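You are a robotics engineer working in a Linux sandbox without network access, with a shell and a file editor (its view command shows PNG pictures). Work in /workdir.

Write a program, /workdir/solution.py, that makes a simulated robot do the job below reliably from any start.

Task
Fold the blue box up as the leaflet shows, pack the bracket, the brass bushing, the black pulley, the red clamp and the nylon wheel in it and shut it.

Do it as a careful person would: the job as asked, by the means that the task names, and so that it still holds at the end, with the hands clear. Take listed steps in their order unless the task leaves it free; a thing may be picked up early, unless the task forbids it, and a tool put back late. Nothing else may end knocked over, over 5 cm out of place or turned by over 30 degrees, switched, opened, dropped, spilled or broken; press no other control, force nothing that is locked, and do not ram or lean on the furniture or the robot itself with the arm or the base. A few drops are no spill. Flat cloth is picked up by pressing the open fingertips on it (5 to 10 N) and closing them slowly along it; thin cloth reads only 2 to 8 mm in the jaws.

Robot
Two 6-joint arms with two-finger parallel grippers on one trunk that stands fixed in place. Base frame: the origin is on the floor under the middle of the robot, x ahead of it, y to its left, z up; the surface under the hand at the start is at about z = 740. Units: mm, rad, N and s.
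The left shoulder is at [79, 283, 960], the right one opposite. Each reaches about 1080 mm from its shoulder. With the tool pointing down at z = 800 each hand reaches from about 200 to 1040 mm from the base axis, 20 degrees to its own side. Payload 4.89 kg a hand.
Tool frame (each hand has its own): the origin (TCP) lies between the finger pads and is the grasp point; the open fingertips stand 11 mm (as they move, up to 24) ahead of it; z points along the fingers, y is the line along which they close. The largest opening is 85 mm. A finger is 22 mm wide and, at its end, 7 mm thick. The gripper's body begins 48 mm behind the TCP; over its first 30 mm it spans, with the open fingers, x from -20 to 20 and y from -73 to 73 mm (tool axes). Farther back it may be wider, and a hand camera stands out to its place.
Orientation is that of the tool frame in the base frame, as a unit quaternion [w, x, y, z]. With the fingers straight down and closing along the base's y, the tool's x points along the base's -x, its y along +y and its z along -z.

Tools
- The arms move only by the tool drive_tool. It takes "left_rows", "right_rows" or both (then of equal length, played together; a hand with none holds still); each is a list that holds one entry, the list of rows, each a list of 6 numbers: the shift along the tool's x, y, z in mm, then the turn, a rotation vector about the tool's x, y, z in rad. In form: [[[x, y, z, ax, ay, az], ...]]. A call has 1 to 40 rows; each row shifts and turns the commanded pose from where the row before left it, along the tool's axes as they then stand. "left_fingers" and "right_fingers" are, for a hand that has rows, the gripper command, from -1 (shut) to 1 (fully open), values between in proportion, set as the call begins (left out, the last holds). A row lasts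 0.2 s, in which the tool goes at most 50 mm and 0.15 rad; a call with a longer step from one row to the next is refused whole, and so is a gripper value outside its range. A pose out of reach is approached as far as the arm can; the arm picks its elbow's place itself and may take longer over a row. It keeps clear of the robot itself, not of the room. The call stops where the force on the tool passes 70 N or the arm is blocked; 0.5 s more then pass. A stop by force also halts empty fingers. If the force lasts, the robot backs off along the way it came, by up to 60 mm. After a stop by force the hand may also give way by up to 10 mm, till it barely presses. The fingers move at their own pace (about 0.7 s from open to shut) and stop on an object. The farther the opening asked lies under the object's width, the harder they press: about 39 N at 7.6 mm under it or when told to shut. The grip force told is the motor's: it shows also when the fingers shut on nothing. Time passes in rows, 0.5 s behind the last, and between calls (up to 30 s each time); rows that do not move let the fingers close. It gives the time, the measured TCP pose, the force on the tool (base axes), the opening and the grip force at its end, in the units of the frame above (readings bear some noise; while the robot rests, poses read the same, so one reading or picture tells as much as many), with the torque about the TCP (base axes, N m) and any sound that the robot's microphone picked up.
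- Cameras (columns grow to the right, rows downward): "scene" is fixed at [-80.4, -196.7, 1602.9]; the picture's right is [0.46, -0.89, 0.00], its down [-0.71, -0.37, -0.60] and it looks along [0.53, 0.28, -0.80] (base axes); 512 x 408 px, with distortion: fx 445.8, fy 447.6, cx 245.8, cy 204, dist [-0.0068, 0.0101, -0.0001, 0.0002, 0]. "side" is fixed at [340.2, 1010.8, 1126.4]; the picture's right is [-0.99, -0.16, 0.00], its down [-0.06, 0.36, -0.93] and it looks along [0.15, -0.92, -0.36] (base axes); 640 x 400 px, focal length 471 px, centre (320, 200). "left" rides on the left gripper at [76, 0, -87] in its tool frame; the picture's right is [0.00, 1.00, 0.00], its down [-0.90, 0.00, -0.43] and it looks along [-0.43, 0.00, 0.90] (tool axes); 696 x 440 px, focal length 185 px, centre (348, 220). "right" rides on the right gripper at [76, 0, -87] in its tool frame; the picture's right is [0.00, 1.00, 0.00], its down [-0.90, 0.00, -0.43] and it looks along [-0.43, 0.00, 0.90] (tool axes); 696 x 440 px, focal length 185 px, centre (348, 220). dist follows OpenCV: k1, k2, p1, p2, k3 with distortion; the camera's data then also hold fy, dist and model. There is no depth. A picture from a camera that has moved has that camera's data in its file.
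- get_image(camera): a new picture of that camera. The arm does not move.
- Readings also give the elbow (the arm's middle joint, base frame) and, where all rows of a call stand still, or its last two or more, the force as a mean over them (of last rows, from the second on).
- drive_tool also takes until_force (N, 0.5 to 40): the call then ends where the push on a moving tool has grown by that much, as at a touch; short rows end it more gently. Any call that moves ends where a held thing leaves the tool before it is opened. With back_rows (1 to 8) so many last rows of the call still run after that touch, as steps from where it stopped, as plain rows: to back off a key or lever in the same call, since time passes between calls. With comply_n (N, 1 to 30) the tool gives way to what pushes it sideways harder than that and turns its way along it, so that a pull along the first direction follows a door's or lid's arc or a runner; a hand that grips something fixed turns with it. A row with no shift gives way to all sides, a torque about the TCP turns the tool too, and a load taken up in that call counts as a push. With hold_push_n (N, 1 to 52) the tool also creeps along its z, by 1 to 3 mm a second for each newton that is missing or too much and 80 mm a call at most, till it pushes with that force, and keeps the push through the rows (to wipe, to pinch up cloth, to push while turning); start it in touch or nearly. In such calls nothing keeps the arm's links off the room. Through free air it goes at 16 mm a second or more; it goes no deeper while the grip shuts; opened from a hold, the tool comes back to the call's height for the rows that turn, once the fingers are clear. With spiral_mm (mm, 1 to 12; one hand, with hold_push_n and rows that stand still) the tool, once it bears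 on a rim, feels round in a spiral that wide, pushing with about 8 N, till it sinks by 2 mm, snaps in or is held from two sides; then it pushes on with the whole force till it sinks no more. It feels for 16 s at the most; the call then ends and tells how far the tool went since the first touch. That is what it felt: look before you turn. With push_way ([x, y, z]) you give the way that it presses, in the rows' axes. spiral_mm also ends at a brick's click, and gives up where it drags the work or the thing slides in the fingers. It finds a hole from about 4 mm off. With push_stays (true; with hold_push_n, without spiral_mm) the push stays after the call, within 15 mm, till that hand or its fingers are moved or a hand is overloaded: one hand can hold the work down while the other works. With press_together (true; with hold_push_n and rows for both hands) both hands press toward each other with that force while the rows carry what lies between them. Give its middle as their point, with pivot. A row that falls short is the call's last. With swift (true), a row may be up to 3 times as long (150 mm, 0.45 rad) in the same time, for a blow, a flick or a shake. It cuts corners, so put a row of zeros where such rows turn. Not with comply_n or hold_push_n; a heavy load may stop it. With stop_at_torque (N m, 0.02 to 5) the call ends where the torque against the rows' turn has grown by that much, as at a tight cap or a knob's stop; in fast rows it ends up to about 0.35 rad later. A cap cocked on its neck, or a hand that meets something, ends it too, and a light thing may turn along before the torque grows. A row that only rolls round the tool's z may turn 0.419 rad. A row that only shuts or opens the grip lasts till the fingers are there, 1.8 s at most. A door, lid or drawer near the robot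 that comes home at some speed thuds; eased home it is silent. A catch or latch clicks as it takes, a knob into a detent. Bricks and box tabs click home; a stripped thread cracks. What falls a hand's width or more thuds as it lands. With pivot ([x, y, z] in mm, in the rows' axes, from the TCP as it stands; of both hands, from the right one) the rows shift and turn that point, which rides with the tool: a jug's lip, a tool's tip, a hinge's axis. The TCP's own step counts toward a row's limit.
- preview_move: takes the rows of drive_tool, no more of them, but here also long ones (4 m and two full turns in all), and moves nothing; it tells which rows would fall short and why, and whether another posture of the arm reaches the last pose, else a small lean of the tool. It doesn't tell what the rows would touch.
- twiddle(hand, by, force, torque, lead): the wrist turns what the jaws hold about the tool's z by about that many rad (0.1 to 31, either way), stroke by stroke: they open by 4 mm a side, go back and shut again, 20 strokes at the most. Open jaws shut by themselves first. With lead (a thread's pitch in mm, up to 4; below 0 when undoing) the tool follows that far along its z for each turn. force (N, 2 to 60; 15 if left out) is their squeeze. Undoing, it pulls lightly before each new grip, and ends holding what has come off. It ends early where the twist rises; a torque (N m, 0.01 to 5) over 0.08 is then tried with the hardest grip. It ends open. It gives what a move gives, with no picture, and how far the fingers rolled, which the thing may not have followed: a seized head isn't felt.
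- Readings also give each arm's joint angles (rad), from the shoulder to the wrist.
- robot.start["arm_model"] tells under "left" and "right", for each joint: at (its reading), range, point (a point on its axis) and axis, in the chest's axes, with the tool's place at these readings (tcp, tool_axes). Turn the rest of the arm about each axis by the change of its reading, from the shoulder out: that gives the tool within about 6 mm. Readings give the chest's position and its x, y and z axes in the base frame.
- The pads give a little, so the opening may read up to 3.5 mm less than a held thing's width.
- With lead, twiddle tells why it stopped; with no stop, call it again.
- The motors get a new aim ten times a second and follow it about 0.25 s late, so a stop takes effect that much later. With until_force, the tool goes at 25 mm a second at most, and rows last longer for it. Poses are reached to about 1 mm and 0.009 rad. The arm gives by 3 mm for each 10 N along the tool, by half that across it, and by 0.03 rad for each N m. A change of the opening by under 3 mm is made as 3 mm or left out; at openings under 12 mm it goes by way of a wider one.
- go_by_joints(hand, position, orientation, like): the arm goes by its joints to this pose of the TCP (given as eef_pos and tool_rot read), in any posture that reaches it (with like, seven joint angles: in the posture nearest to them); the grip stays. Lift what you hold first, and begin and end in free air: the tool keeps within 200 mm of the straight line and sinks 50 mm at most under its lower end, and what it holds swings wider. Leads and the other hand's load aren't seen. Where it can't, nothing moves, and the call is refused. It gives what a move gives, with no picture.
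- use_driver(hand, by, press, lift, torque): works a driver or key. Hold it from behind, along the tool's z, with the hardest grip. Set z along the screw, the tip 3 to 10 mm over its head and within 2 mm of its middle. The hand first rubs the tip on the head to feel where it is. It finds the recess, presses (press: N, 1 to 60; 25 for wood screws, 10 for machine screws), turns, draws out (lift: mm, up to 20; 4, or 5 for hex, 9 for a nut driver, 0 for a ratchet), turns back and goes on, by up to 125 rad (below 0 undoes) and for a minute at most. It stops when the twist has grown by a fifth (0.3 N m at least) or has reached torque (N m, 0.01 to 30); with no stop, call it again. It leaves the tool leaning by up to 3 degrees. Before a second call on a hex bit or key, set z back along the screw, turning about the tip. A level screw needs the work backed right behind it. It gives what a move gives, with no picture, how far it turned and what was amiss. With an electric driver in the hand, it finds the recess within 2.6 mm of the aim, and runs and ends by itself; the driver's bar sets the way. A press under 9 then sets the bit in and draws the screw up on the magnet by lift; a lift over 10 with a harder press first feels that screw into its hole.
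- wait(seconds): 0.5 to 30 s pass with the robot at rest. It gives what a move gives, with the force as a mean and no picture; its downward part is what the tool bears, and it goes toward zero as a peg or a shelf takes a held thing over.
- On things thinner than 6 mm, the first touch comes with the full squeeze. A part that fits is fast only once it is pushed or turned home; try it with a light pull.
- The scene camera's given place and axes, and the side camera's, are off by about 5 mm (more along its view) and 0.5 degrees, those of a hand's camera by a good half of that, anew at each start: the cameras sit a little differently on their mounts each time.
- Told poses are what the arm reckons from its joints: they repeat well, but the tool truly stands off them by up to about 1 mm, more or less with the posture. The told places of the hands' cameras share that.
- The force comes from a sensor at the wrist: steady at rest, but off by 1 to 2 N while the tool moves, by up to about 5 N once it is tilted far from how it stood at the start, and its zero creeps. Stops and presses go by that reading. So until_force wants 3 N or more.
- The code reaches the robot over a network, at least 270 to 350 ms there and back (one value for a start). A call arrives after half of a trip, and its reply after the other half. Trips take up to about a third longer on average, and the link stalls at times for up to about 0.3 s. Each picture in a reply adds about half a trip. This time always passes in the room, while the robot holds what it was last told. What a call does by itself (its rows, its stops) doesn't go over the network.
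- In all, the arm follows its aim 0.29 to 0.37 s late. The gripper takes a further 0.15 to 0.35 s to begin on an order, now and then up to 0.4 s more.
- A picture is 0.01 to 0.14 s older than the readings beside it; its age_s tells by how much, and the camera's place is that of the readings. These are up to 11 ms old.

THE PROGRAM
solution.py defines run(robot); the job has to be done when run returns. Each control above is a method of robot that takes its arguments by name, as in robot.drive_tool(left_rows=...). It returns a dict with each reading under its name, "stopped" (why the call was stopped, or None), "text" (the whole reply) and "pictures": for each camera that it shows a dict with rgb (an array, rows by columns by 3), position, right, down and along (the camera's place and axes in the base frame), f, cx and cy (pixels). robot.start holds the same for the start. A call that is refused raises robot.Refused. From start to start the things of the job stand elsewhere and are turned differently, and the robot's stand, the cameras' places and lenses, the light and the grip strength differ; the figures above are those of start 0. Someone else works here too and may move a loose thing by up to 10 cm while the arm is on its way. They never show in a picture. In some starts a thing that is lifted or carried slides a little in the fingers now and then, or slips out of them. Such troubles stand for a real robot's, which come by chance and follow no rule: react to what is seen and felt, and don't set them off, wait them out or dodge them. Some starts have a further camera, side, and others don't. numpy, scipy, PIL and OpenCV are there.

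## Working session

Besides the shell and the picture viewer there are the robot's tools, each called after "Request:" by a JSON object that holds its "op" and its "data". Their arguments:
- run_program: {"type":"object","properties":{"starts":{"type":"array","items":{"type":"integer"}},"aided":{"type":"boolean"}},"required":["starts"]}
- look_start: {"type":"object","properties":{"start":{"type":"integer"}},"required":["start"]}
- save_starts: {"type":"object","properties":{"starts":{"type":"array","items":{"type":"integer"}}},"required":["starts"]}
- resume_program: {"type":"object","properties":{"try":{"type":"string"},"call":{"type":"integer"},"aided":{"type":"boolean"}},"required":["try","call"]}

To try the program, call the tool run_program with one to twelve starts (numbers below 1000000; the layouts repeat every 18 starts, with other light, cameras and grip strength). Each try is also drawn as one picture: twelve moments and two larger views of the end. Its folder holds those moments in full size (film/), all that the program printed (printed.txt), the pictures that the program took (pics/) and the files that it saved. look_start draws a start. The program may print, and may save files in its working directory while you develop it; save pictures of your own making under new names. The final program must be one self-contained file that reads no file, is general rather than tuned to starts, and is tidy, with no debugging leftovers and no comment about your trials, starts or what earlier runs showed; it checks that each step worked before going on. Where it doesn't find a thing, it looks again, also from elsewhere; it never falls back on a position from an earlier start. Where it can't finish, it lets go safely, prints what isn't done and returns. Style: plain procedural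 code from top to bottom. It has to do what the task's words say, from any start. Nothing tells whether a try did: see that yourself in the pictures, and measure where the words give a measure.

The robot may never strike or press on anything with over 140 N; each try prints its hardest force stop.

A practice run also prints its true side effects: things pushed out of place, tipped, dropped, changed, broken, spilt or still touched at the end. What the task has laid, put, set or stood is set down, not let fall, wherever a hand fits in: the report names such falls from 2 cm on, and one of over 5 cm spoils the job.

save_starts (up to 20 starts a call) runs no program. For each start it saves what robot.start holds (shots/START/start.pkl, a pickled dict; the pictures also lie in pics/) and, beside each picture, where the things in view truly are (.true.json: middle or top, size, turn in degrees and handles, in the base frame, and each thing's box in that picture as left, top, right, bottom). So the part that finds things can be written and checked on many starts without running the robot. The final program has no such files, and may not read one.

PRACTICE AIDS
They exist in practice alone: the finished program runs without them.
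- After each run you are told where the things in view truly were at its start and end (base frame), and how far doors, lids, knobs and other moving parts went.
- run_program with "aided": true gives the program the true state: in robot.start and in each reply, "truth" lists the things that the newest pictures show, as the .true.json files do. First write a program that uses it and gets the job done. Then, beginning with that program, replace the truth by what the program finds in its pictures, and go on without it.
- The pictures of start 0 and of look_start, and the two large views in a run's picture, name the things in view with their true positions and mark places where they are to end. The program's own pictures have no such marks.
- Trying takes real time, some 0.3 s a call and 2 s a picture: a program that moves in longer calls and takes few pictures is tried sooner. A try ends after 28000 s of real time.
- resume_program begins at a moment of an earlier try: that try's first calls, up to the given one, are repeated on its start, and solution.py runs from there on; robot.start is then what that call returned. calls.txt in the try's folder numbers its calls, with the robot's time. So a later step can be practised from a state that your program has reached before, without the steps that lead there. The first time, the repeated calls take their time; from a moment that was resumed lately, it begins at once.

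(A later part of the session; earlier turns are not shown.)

View /workdir/tmp/ov0.png

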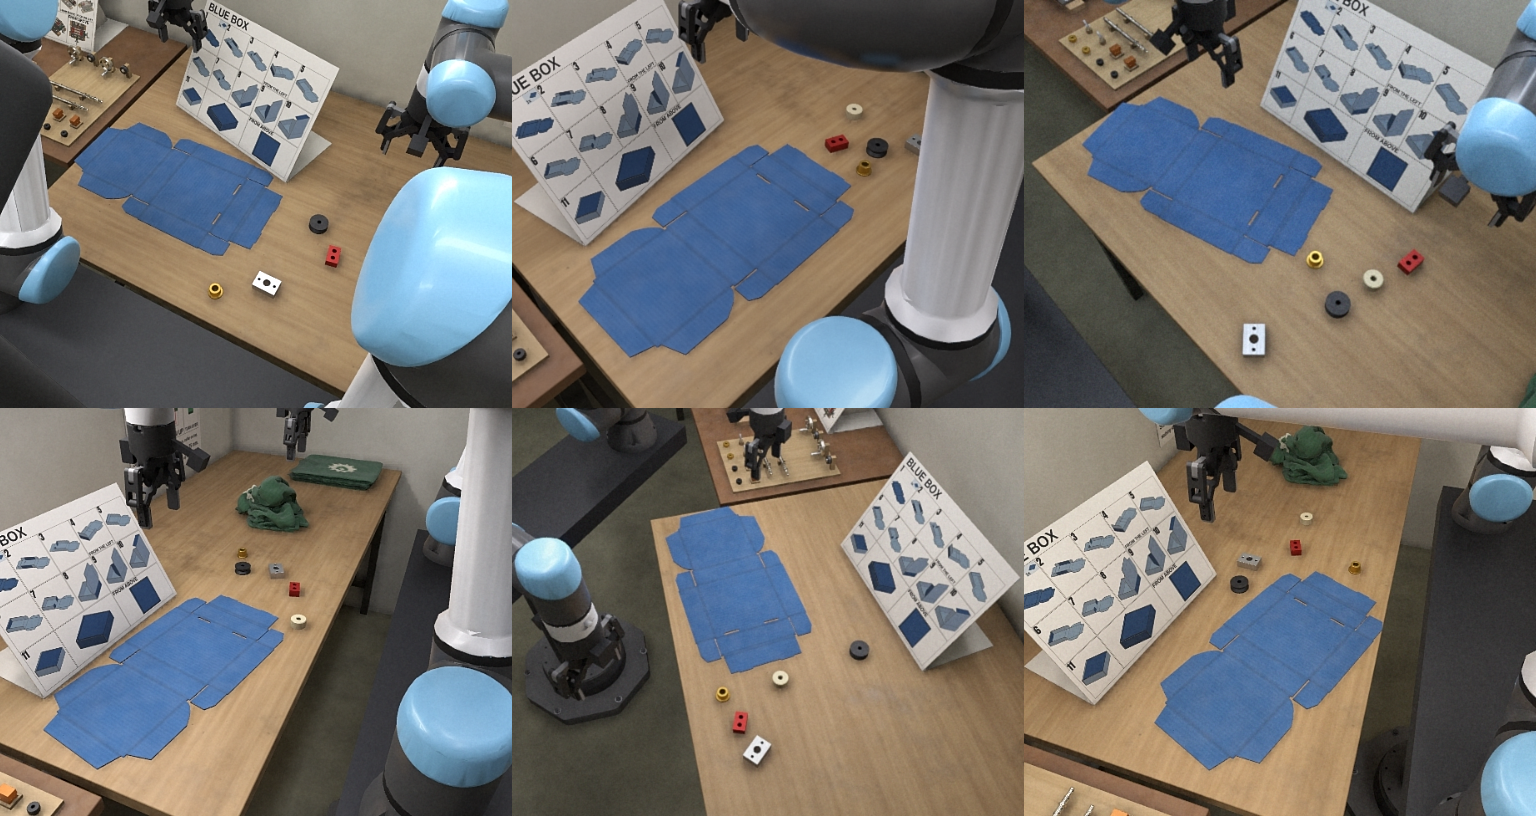

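View /workdir/tmp/ov1.png

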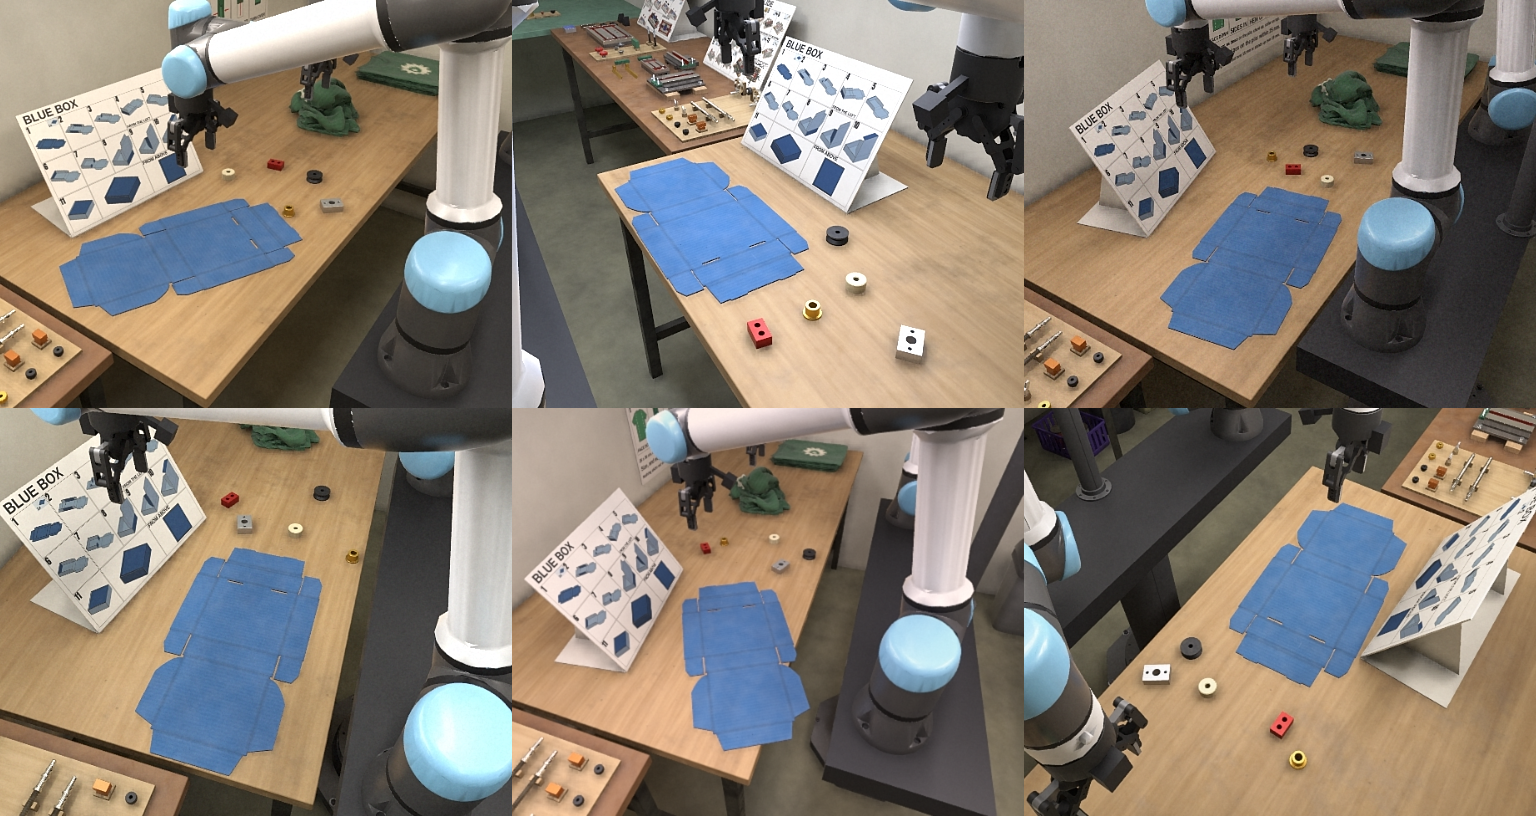

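View /workdir/tmp/ov2.png

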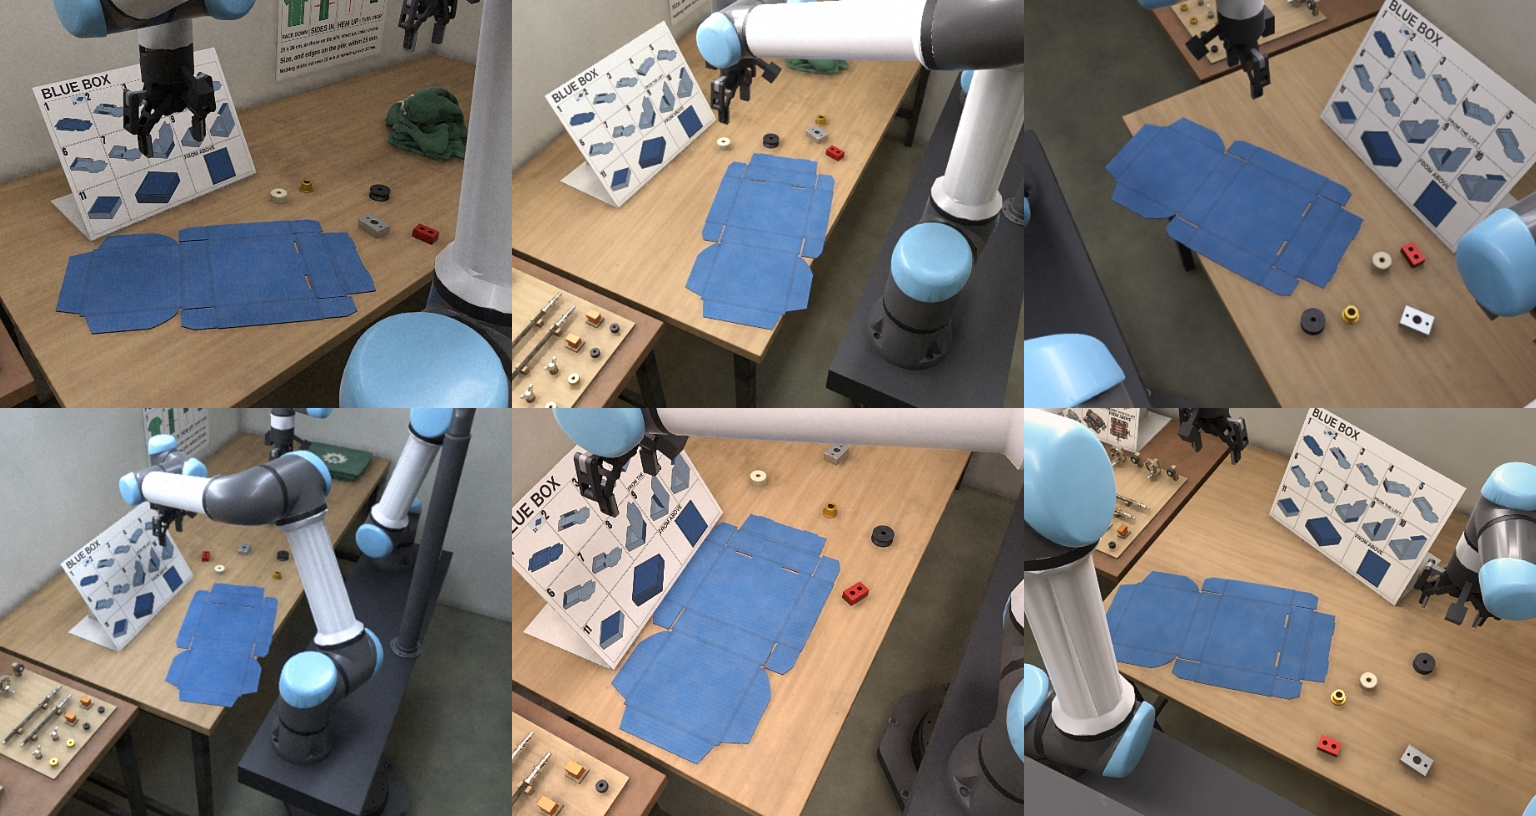

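```bash
cd /workdir; cat > solution.py <<'E'
import numpy as np, json, pickle
from scipy.spatial.transform import Rotation as Rot

def pose(r,h):
    q=r[h+'_tool_rot']
    return np.array(r[h+'_eef_pos'],float), Rot.from_quat([q[1],q[2],q[3],q[0]]).as_matrix()
def rows_to(p0,R0,p1,R1,step=45,ang=0.14):
    rv=Rot.from_matrix(R0.T@R1).as_rotvec()
    n=max(1,int(np.ceil(max(np.linalg.norm(p1-p0)/step,np.linalg.norm(rv)/ang))))
    rows=[];R=R0
    for i in range(n):
        rows.append([*(R.T@((p1-p0)/n)),*(rv/n)]); R=R@Rot.from_rotvec(rv/n).as_matrix()
    return [[float(v) for v in r] for r in rows]
def run(robot):
    r=robot.start
    print([m for m in dir(robot) if not m.startswith('_')])
    def go(h,p,R,**k):
        nonlocal r
        p0,R0=pose(r,h)
        r=robot.drive_tool(**{h+'_rows':[rows_to(p0,R0,np.array(p,float),R)]},**k)
        print(r['text']); print(list(r.keys()), list(r.get('pictures',{}).keys()))
    D=np.diag([-1.,1,-1])
    def pic(h):
        g=robot.get_image(camera=h)
        print(g['text']); print(list(g.keys()))
        print(json.dumps(g.get('truth')))
    # look straight down on the blank
    tilt=Rot.from_rotvec([0,0.445,0]).as_matrix()
    R=tilt@D
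    go('left',[560,374,1000],R)
    for y in (480,350,220,90):
        go('left',[520,y,850],R); pic('left')
    go('left',[480,220,1000],R); pic('left')
    # leaflet
    yaw=Rot.from_rotvec([0,0,np.radians(-17)]).as_matrix()
    R=yaw@Rot.from_rotvec([0,-0.55,0]).as_matrix()@D
    c=np.array([752,205,873.]); 
    for z in (930,850):
      for s in (130,0,-130):
        p=c+yaw@np.array([-90 if z>900 else -135,s,0]); p[2]=z
        go('left',p,R); pic('left')
E
```

```text
(no output)
```

Request:
{"op": "run_program", "data": {"starts": [0], "aided": true}}

```text
start 0: the program ran to its end; ended at 30 s after 23 calls; force stops 0; side effects: none; picture: runs/002_start0/film.png
truly, at the start (base frame, mm): blue box middle [477.0, 211.0, 741.0], turned -1.0 degrees; bracket middle [321.0, -49.0, 749.0], turned -91.0 degrees; blue box inside top [477.0, 213.0, 743.0], turned -1.0 degrees; brass bushing middle [260.0, 42.0, 750.0], turned 122.0 degrees; black pulley middle [518.0, -90.0, 749.0], turned -85.0 degrees; red clamp middle [452.0, -150.0, 749.0], turned 9.0 degrees; nylon wheel middle [359.0, -265.0, 750.0], turned -138.0 degrees; box leaflet middle [752.0, 205.0, 873.0], turned -107.0 degrees; blue box right back ear middle [595.0, 320.0, 741.0], turned to 0.0 degrees (shut 90.0, open 0.0); blue box right lid wing middle [588.0, 430.0, 741.0], turned to 0.0 degrees (shut 90.0, open 0.0); blue box right side middle [593.0, 209.0, 741.0], turned to 0.0 degrees (shut 90.0, open 0.0); graduated collar middle [742.0, 624.0, 783.0], turned -90.0 degrees; blue box lid middle [482.0, 429.0, 741.0], turned to 0.0 degrees (shut 90.0, open 0.0); blue box back wall middle [479.0, 323.0, 741.0], turned to -0.0 degrees (shut 90.0, open 0.0);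 blue box lid flap middle [484.0, 530.0, 741.0], turned to 0.0 degrees (shut 90.0, open 0.0); small handwheel middle [729.0, 686.0, 783.0], turned -90.0 degrees
truly, at the end (base frame, mm): blue box middle [477.0, 211.0, 741.0], turned -1.0 degrees; bracket middle [321.0, -49.0, 749.0], turned -91.0 degrees; blue box inside top [477.0, 213.0, 743.0], turned -1.0 degrees; brass bushing middle [260.0, 42.0, 750.0], turned 122.0 degrees; black pulley middle [518.0, -90.0, 749.0], turned -85.0 degrees; red clamp middle [452.0, -150.0, 749.0], turned 9.0 degrees; nylon wheel middle [359.0, -265.0, 750.0], turned -138.0 degrees; blue box right front ear middle [591.0, 97.0, 741.0], turned to -0.0 degrees (shut 90.0, open 0.0); blue box right side middle [593.0, 209.0, 741.0], turned to 0.0 degrees (shut 90.0, open 0.0); blue box front wall middle [475.0, 100.0, 741.0], turned to -0.0 degrees (shut 90.0, open 0.0); blue box wall top middle [474.0, 72.0, 741.0], turned to -0.0 degrees (shut 90.0, open 0.0); blue box inner wall middle [474.0, 45.0, 741.0], turned to 0.0 degrees (shut 90.0, open 0.0); box leaflet middle [752.0, 205.0, 873.0], turned -107.0 degrees; blue box right back ear middle [595.0, 320.0, 741.0], turned to 0.0 degrees (shut 90.0, open 0.0); blue box left front ear middle [359.0, 101.0, 741.0], turned to -0.0 degrees (shut 90.0, open 0.0); blue box back wall middle [479.0, 323.0, 741.0], turned to -0.0 degrees (shut 90.0, open 0.0)
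truly, parts that move: blue box right back ear turns from 90 (shut) to 0 (open) degrees: 0 at the start, 0 to 0 on the way, 0 at the end; blue box right lid wing turns from 90 (shut) to 0 (open) degrees: 0 at the start, 0 to 0 on the way, 0 at the end; blue box right side turns from 90 (shut) to 0 (open) degrees: 0 at the start, 0 to 0 on the way, 0 at the end; blue box lid turns from 90 (shut) to 0 (open) degrees: 0 at the start, 0 to 0 on the way, 0 at the end; blue box back wall turns from 90 (shut) to 0 (open) degrees: -0 at the start, -0 to -0 on the way, -0 at the end; blue box lid flap turns from 90 (shut) to 0 (open) degrees: 0 at the start, 0 to 0 on the way, 0 at the end; blue box left lid wing turns from 90 (shut) to 0 (open) degrees: 0 at the start, 0 to 0 on the way, 0 at the end; blue box left back ear turns from 90 (shut) to 0 (open) degrees: 0 at the start, 0 to 0 on the way, 0 at the end
 749.0], "size": [52.0, 36.0, 19.0], "yaw": -91.0, "tilt": 0, "foot_top_z": [740.0, 759.0]}, {"name": "blue box inside", "top": [477.0, 213.0, 743.0], "size": [156.0, 136.0], "yaw": -1.0}, {"name": "brass bushing", "centre": [260.0, 42.0, 750.0], "size": [32.0, 32.0, 20.0], "yaw": 122.0, "tilt": 0, "foot_top_z": [740.0, 760.0]}, {"name": "black pulley", "centre": [518.0, -90.0, 749.0], "size": [44.0, 44.0, 18.0], "yaw": -85.0, "tilt": 0, "foot_top_z": [740.0, 758.0]}, {"name": "red clamp", "centre": [452.0, -150.0, 749.0], "size": [42.0, 26.0, 18.0], "yaw": 9.0, "tilt": 0, "foot_top_z": [740.0, 758.0]}, {"name": "nylon wheel", "centre": [359.0, -265.0, 750.0], "size": [36.0, 36.0, 20.0], "yaw": -138.0, "tilt": 0, "foot_top_z": [740.0, 760.0]}, {"name": "blue box right front ear", "centre": [591.0, 97.0, 741.0], "handles": [[586.0, 74.0, 741.0]], "moves": "turns", "axis":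 [-1.0, 0.02, 0.0], "pivot": [592.0, 126.0, 741.0], "now": -0.0, "shut_open": [90.0, 0.0]}, {"name": "blue box right side", "centre": [593.0, 209.0, 741.0], "moves": "turns", "axis": [-0.02, -1.0, 0.0], "pivot": [569.0, 210.0, 741.0], "now": 0.0, "shut_open": [90.0, 0.0]}, {"name": "blue box front wall", "centre": [475.0, 100.0, 741.0], "moves": "turns", "axis": [-1.0, 0.02, 0.0], "pivot": [475.0, 125.0, 741.0], "now": -0.0, "shut_open": [90.0, 0.0]}, {"name": "blue box wall top", "centre": [474.0, 72.0, 741.0], "moves": "turns", "axis": [-1.0, 0.02, 0.0], "pivot": [474.0, 76.0, 741.0], "now": -0.0, "shut_open": [90.0, 0.0]}, {"name": "blue box inner wall", "centre": [474.0, 45.0, 741.0], "handles": [[473.0, 29.0, 741.0]], "moves": "turns", "axis": [-1.0, 0.02, 0.0], "pivot": [474.0, 69.0, 741.0], "now": 0.0, "shut_open": [90.0, 0.0]}, {"name": "box leaflet", "centre": [752.0, 205.0, 873.0], "size": [420.0, 193.0, 265.0], "yaw": -107.0, "tilt": 0, "foot_top_z": [740.0, 1005.0]}, {"name": "blue box right back ear", "centre": [595.0, 320.0, 741.0], "handles": [[592.0, 341.0, 741.0]], "moves": "turns", "axis": [1.0, -0.02, 0.0], "pivot": [596.0, 292.0, 741.0], "now": 0.0, "shut_open": [90.0, 0.0]}, {"name": "blue box left front ear", "centre": [359.0, 101.0, 741.0], "handles": [[368.0, 78.0, 741.0]], "moves": "turns", "axis": [-1.0, 0.02, 0.0], "pivot": [359.0, 131.0, 741.0], "now": -0.0, "shut_open": [90.0, 0.0]}, {"name": "blue box back wall", "centre": [479.0, 323.0, 741.0], "moves": "turns", "axis": [1.0, -0.02, 0.0], "pivot": [479.0, 298.0, 741.0], "now": -0.0, "shut_open": [90.0, 0.0]}]
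```

```bash
cd /workdir; ls -R runs/002_start0; cut -c1-400 runs/002_start0/printed.txt | head -80; cat runs/002_start0/calls.txt | cut -c1-200
```

```text
runs/002_start0:
calls.txt
film
film.png
pics
printed.txt
solution.py

runs/002_start0/film:
00_0s.png
01_0s.png
02_6s.png
03_6s.png
04_13s.png
05_13s.png
06_19s.png
07_19s.png
08_24s.png
09_24s.png
10_30s.png
11_30s.png

runs/002_start0/pics:
000_left.json
000_left.png
000_right.json
000_right.png
000_scene.json
000_scene.png
000_side.json
000_side.png
003_left.json
003_left.png
006_left.json
006_left.png
008_left.json
008_left.png
010_left.json
010_left.png
013_left.json
013_left.png
015_left.json
015_left.png
018_left.json
018_left.png
020_left.json
020_left.png
023_left.json
023_left.png
025_left.json
025_left.png
027_left.json
027_left.png
['Refused', 'start']
t: 1.7
left_eef_pos: [560.3, 374.1, 999.9]
left_tool_rot: [-0.217, 0.0, 0.976, 0.001]
left_wrist_force: [0.6, 0.1, -0.1]
left_moment: [-0.02, 0.02, 0.03]
left_grip_width: 85.2
left_gripper_force: 0.1
left_joint angles: [-0.147, 0.29, 0.0, 1.555, 1.412, 1.635, -0.133]
left_elbow: [180.9, 431.1, 1366.9]
right_eef_pos: [551.6, -217.9, 1013.8]
right_tool_rot: [0.0, 0.0, 1.0, 0.0]
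right_wrist_force: [0.1, -0.1, -0.2]
right_moment: [0.01, 0.0, 0.0]
right_grip_width: 85.2
right_gripper_force: 0.1
right_joint angles: [0.134, 0.101, 0.0, 1.799, 1.901, 1.571, 0.134]
right_elbow: [101.9, -406.8, 1383.1]
left joints allow a turn about the tool's z of: [2.793, -3.142]
chest position: [-0.0, 0.1, 959.8]
chest axes: [[1.0, 0.0, 0.0], [0.0, 1.0, -0.0001], [0.0, 0.0001, 1.0]]
['stopped', 'text', 't', 'left_eef_pos', 'left_tool_rot', 'left_wrist_force', 'left_moment', 'left_grip_width', 'left_gripper_force', 'left_joint angles', 'left_elbow', 'right_eef_pos', 'right_tool_rot', 'right_wrist_force', 'right_moment', 'right_grip_width', 'right_gripper_force', 'right_joint angles', 'right_elbow', "left joints allow a turn about the tool's z of", 'chest position', 'chest axes
t: 3.8
left_eef_pos: [518.0, 480.1, 850.0]
left_tool_rot: [-0.223, 0.0, 0.975, -0.002]
left_wrist_force: [0.5, -0.5, 0.3]
left_moment: [0.06, -0.04, 0.02]
left_grip_width: 85.2
left_gripper_force: 0.1
left_joint angles: [-0.346, 0.374, 0.0, 1.878, 1.822, 1.716, -0.316]
left_elbow: [208.0, 466.1, 1355.9]
right_eef_pos: [551.5, -218.0, 1013.9]
right_tool_rot: [0.0, 0.0, 1.0, 0.0]
right_wrist_force: [-0.2, -0.2, -0.1]
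right_moment: [0.03, -0.04, 0.01]
right_grip_width: 85.2
right_gripper_force: 0.0
right_joint angles: [0.134, 0.101, 0.0, 1.799, 1.901, 1.571, 0.134]
right_elbow: [101.9, -406.8, 1383.1]
left joints allow a turn about the tool's z of: [2.618, -3.316]
chest position: [-0.0, -0.0, 959.8]
chest axes: [[1.0, 0.0001, 0.0], [-0.0001, 1.0, 0.0], [0.0, 0.0, 1.0]]
['stopped', 'text', 't', 'left_eef_pos', 'left_tool_rot', 'left_wrist_force', 'left_moment', 'left_grip_width', 'left_gripper_force', 'left_joint angles', 'left_elbow', 'right_eef_pos', 'right_tool_rot', 'right_wrist_force', 'right_moment', 'right_grip_width', 'right_gripper_force', 'right_joint angles', 'right_elbow', "left joints allow a turn about the tool's z of", 'chest position', 'chest axes
taken
['stopped', 'text', 'taken', 'truth', 'pictures']
[{"name": "blue box", "centre": [477.0, 211.0, 741.0], "size": [183.0, 173.0, 3.0], "yaw": -1.0, "tilt": 0, "foot_top_z": [740.0, 743.0]}, {"name": "bracket", "centre": [321.0, -49.0, 749.0], "size": [52.0, 36.0, 19.0], "yaw": -91.0, "tilt": 0, "foot_top_z": [740.0, 759.0]}, {"name": "blue box inside", "top": [477.0, 213.0, 743.0], "size": [156.0, 136.0], "yaw": -1.0}, {"name": "brass bushing", "c
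t: 6.2
left_eef_pos: [520.2, 349.6, 850.1]
left_tool_rot: [-0.222, 0.002, 0.975, 0.004]
left_wrist_force: [0.5, -0.1, -0.2]
left_moment: [-0.01, 0.01, 0.02]
left_grip_width: 85.2
left_gripper_force: 0.0
left_joint angles: [-0.11, 0.377, 0.0, 1.866, 1.798, 1.625, -0.101]
left_elbow: [216.2, 429.9, 1354.9]
right_eef_pos: [551.4, -218.2, 1013.8]
right_tool_rot: [0.0, 0.0, 1.0, 0.0]
right_wrist_force: [0.2, -0.2, -0.8]
right_moment: [0.04, 0.03, 0.0]
right_grip_width: 85.2
right_gripper_force: 0.1
right_joint angles: [0.134, 0.101, 0.0, 1.799, 1.901, 1.571, 0.134]
right_elbow: [101.9, -406.8, 1383.1]
left joints allow a turn about the tool's z of: [2.967, -3.142]
chest position: [-0.0, -0.0, 959.8]
chest axes: [[1.0, -0.0001, 0.0], [0.0001, 1.0, 0.0], [0.0, 0.0, 1.0]]
['stopped', 'text', 't', 'left_eef_pos', 'left_tool_rot', 'left_wrist_force', 'left_moment', 'left_grip_width', 'left_gripper_force', 'left_joint angles', 'left_elbow', 'right_eef_pos', 'right_tool_rot', 'right_wrist_force', 'right_moment', 'right_grip_width', 'right_gripper_force', 'right_joint angles', 'right_elbow', "left joints allow a turn about the tool's z of", 'chest position', 'chest axes
taken
['stopped', 'text', 'taken', 'truth', 'pictures']
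[{"name": "blue box", "centre": [477.0, 211.0, 741.0], "size": [183.0, 173.0, 3.0], "yaw": -1.0, "tilt": 0, "foot_top_z": [740.0, 743.0]}, {"name": "bracket", "centre": [321.0, -49.0, 749.0], "size": [52.0, 36.0, 19.0], "yaw": -91.0, "tilt": 0, "foot_top_z": [740.0, 759.0]}, {"name": "blue box inside", "top": [477.0, 213.0, 743.0], "size": [156.0, 136.0], "yaw": -1.0}, {"name": "brass bushing", "c
t: 8.4
left_eef_pos: [520.5, 219.6, 850.0]
left_tool_rot: [-0.221, -0.002, 0.975, -0.001]
left_wrist_force: [0.7, -0.5, -0.2]
left_moment: [0.03, 0.04, 0.0]
left_grip_width: 85.2
left_gripper_force: 0.0
left_joint angles: [0.113, 0.435, 0.0, 1.777, 1.77, 1.518, 0.108]
left_elbow: [237.0, 393.2, 1345.2]
right_eef_pos: [551.4, -218.3, 1013.8]
1 1.7 s drive_tool
2 3.8 s drive_tool
3 4.2 s get_image
4 6.2 s drive_tool
5 6.6 s get_image
6 8.4 s drive_tool
7 8.9 s get_image
8 10.7 s drive_tool
9 11.1 s get_image
10 13.3 s drive_tool
11 13.8 s get_image
12 16.6 s drive_tool
13 17.0 s get_image
14 18.8 s drive_tool
15 19.2 s get_image
16 21.2 s drive_tool
17 21.6 s get_image
18 24.2 s drive_tool
19 24.5 s get_image
20 26.4 s drive_tool
21 26.8 s get_image
22 28.6 s drive_tool
23 29.1 s get_image
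```

View /workdir/runs/002_start0/film.png

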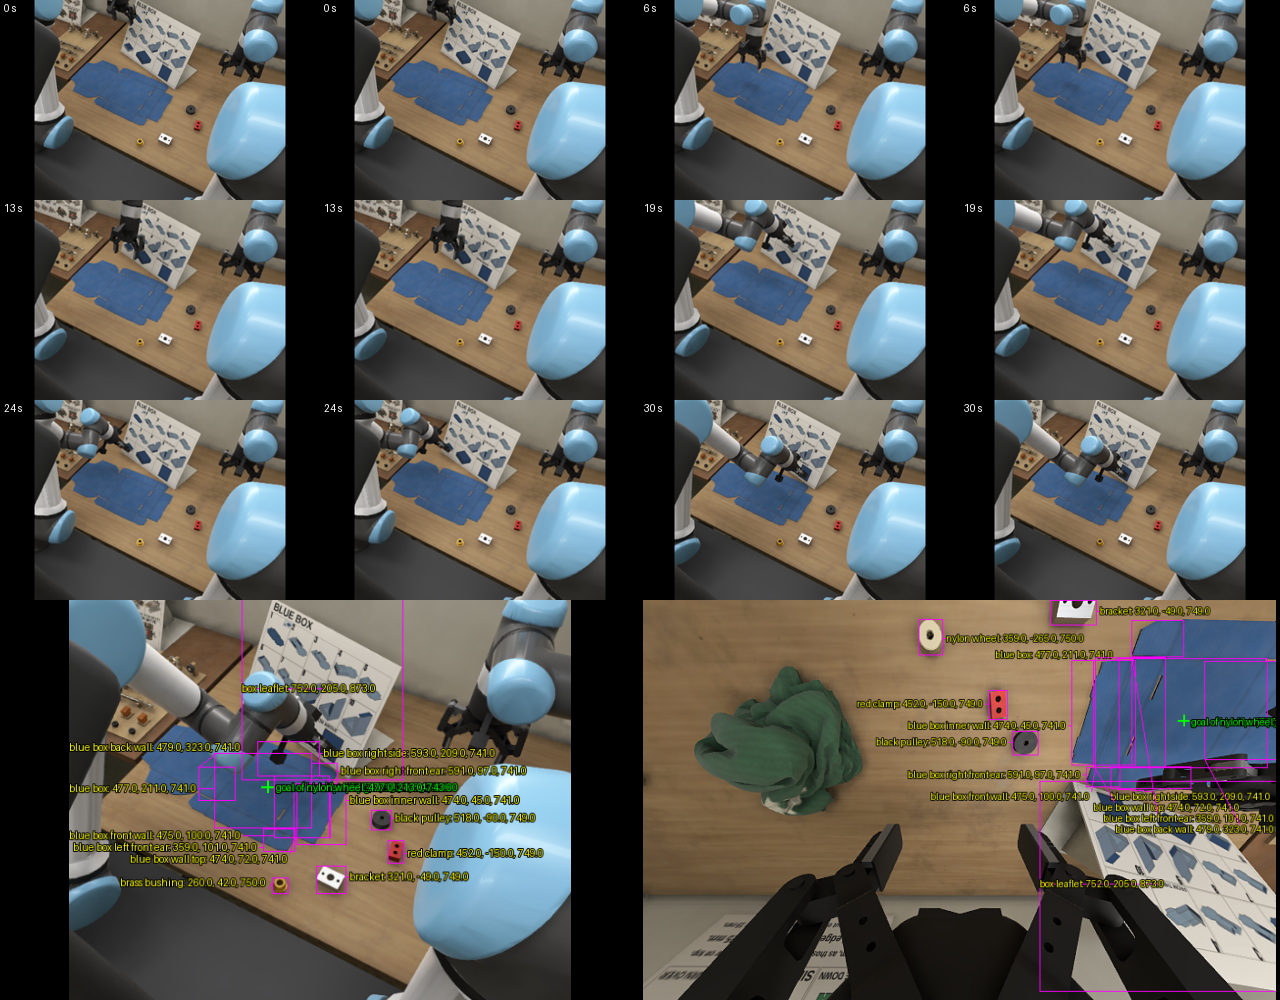

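```bash
cd /workdir; python3 -c "
import cv2,numpy as np
P='runs/002_start0/pics/'
a=[cv2.imread(P+f'{i:03d}_left.png')[::-1,::-1] for i in (15,18,20,23,25,27)]
cv2.imwrite('tmp/a.png',np.vstack([np.hstack(a[i:i+2]) for i in (0,2,4)]))
a=[cv2.imread(P+f'{i:03d}_left.png') for i in (3,6,8,10,13,13)]
cv2.imwrite('tmp/b.png',np.vstack([np.hstack(a[i:i+2]) for i in (0,2,4)]))
"
```

```text
(no output)
```

View /workdir/tmp/a.png

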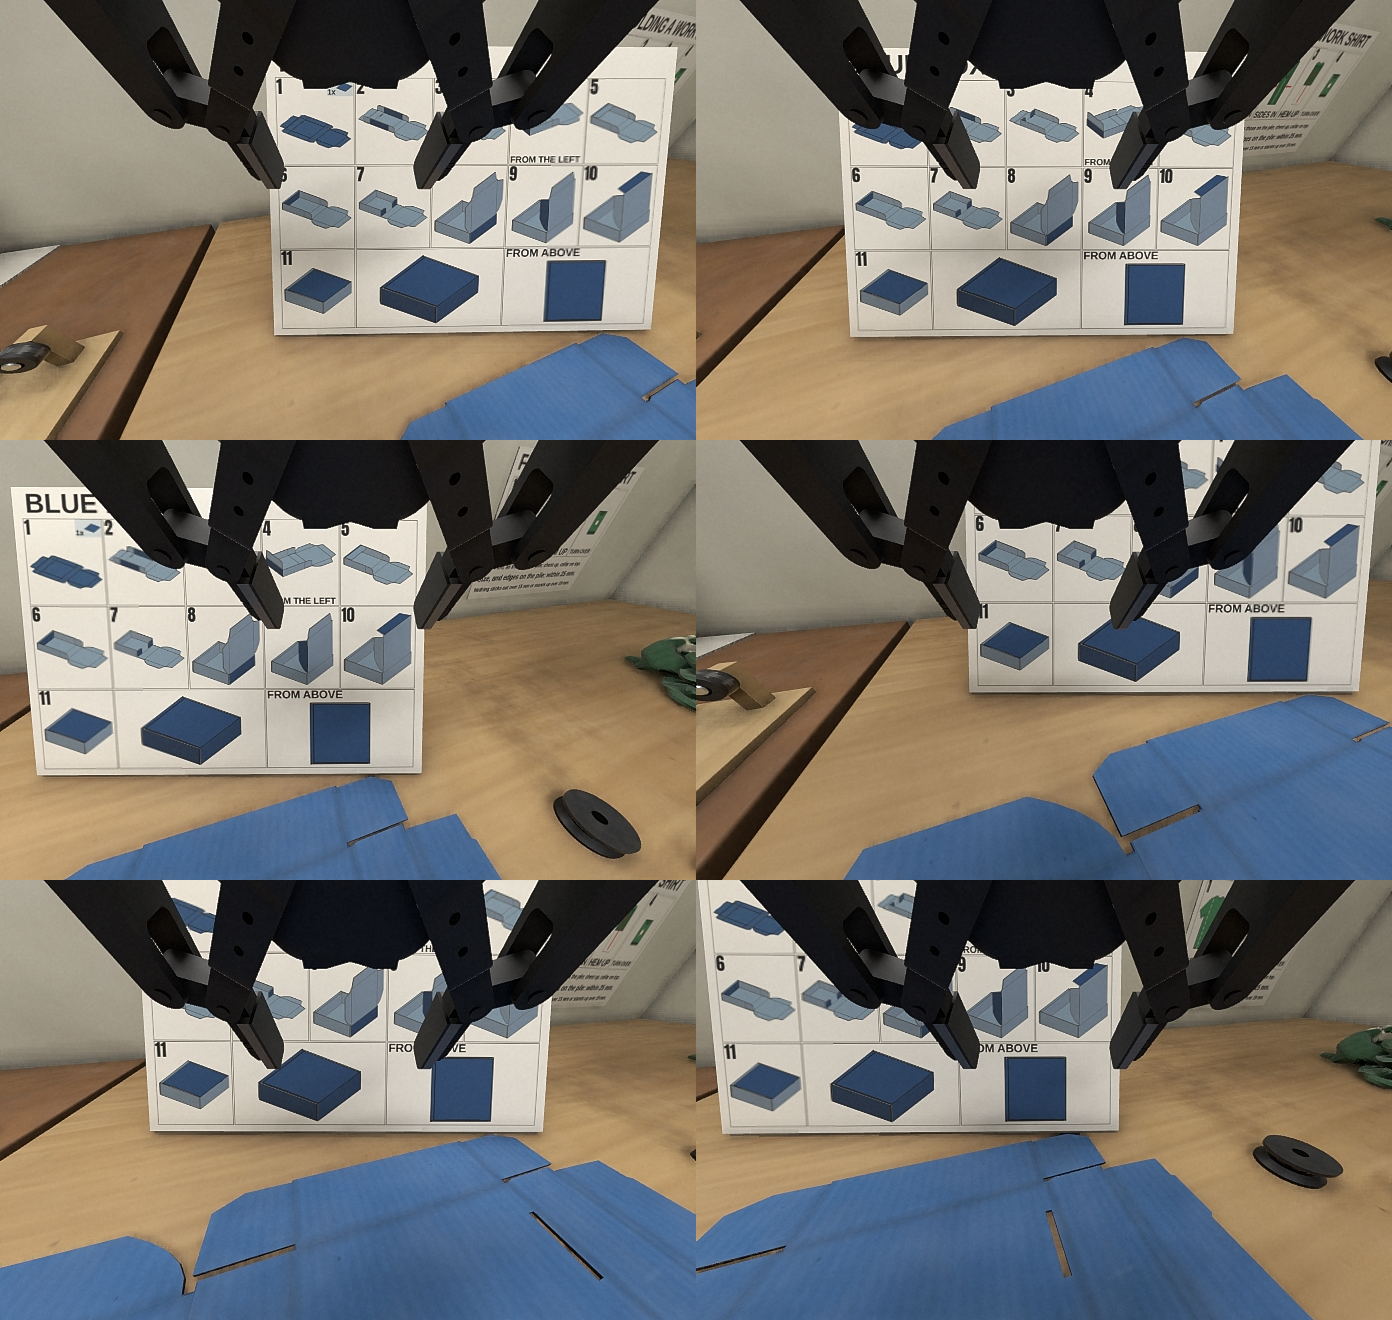

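View /workdir/tmp/b.png

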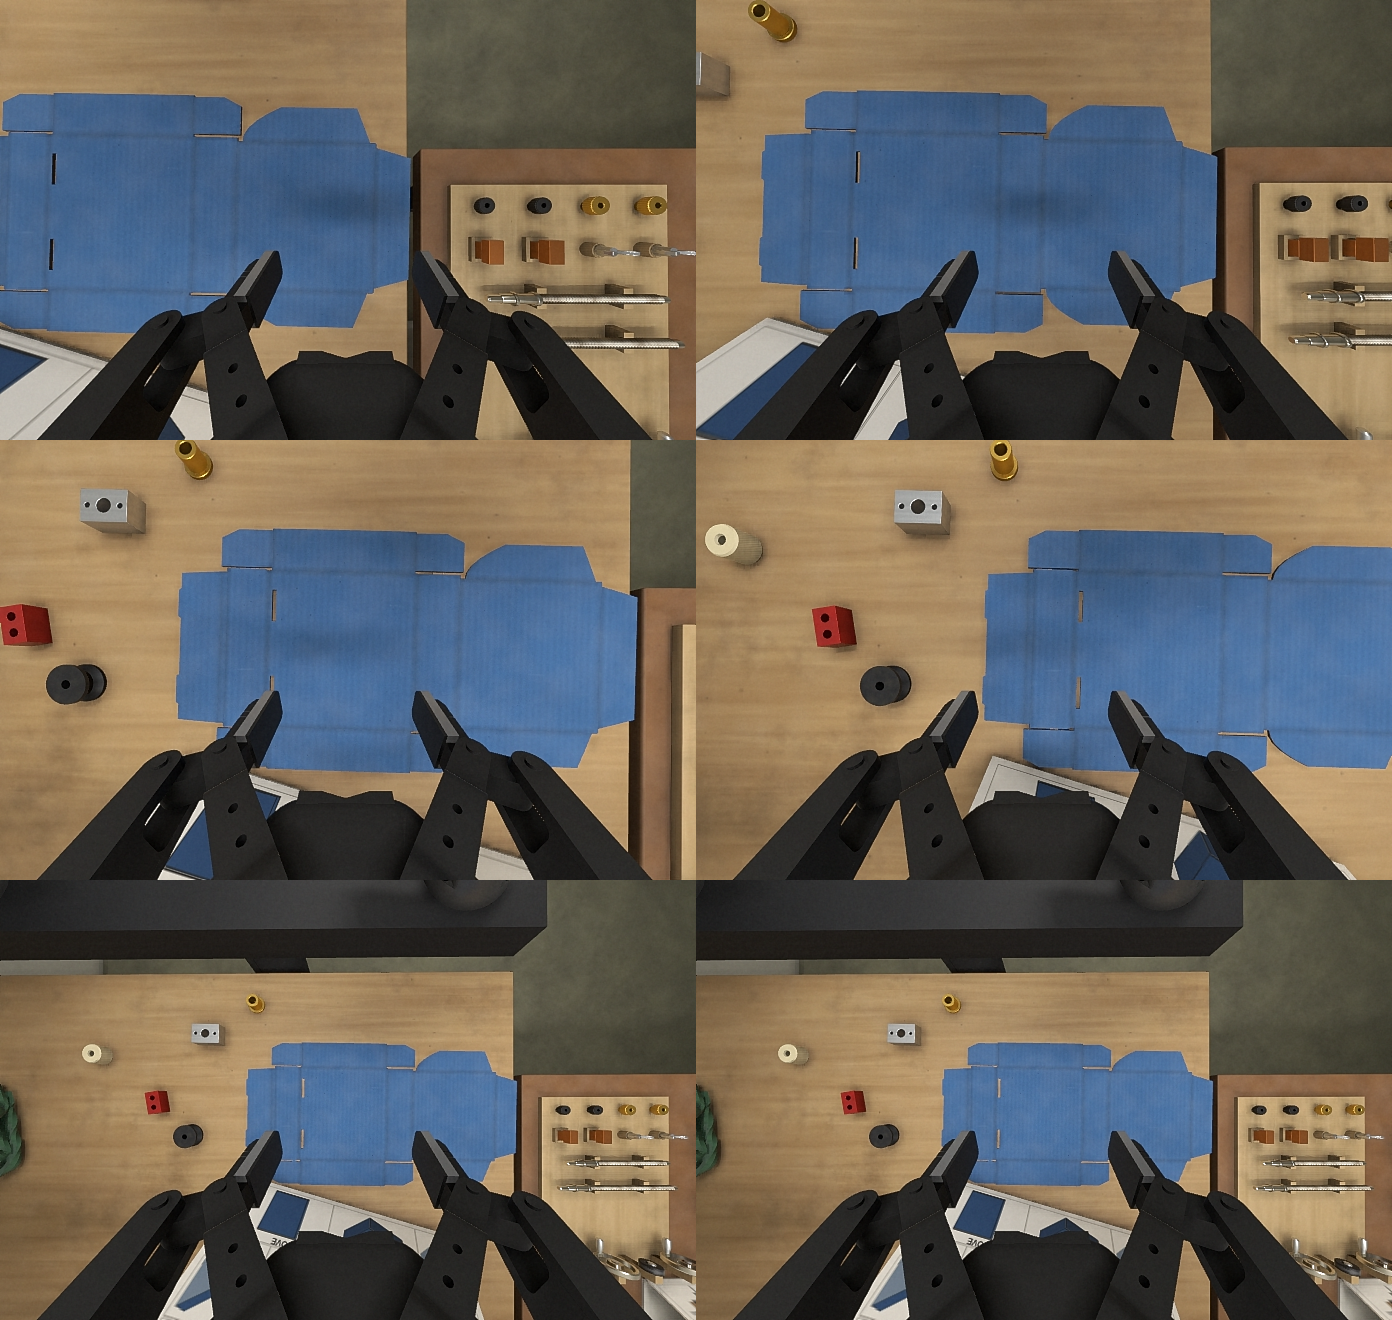

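```bash
cd /workdir; cat > tmp/vis.py <<'E'
import json, cv2, numpy as np
def load(path):
    c=json.load(open(path.replace('.png','.json')))
    for k in ('position','right','down','along'): c[k]=np.array(c[k],float)
    c['rgb']=cv2.imread(path)[:,:,::-1].copy()
    return c
def project(c,P):
    d=P-c['position']; z=d@c['along']; x=d@c['right']/z; y=d@c['down']/z
    if 'dist' in c:
        k1,k2,p1,p2,k3=c['dist']; r2=x*x+y*y; s=1+k1*r2+k2*r2*r2+k3*r2**3
        x,y=x*s+2*p1*x*y+p2*(r2+2*x*x), y*s+p1*(r2+2*y*y)+2*p2*x*y
    return np.stack([c['cx']+c['f']*x, c['cy']+c.get('fy',c['f'])*y],-1)
def ortho(c,O,ex,ey,xr,yr,s):
    xs=np.arange(xr[0],xr[1],1/s); ys=np.arange(yr[1],yr[0],-1/s)
    X,Y=np.meshgrid(xs,ys)
    P=O+X[...,None]*ex+Y[...,None]*ey
    uv=project(c,P).astype(np.float32)-0.5
    return cv2.remap(c['rgb'],uv[...,0],uv[...,1],cv2.INTER_CUBIC)
E
cat > tmp/o1.py <<'E'
import sys; sys.path.insert(0,'tmp')
from vis import *
P='runs/002_start0/pics/'
a=np.radians(-1.1); ex=np.array([np.cos(a),np.sin(a),0]); ey=np.array([-np.sin(a),np.cos(a),0]); O=np.array([477,211,743.])
out=[]
for i in (6,10):
    c=load(P+f'{i:03d}_left.png')
    im=ortho(c,O,ey,-ex,(-220,380),(-160,160),3)[:,:,::-1].copy()
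    for v in range(-220,380,20):
        cv2.line(im,((v+220)*3,0),((v+220)*3,10),(0,0,255),1); cv2.putText(im,str(v),((v+220)*3-10,22),0,0.35,(0,0,0))
    for v in range(-160,160,20):
        cv2.line(im,(0,(v+160)*3),(10,(v+160)*3),(0,0,255),1); cv2.putText(im,str(v),(12,(v+160)*3+4),0,0.35,(0,0,0))
    cv2.imwrite(f'tmp/o{i}.png',im)
a=cv2.imread(P+'018_left.png')[::-1,::-1][70:340,150:550]
cv2.imwrite('tmp/a.png',cv2.resize(a,None,fx=4,fy=4,interpolation=cv2.INTER_CUBIC))
E
python3 tmp/o1.py
```

```text
(no output)
```

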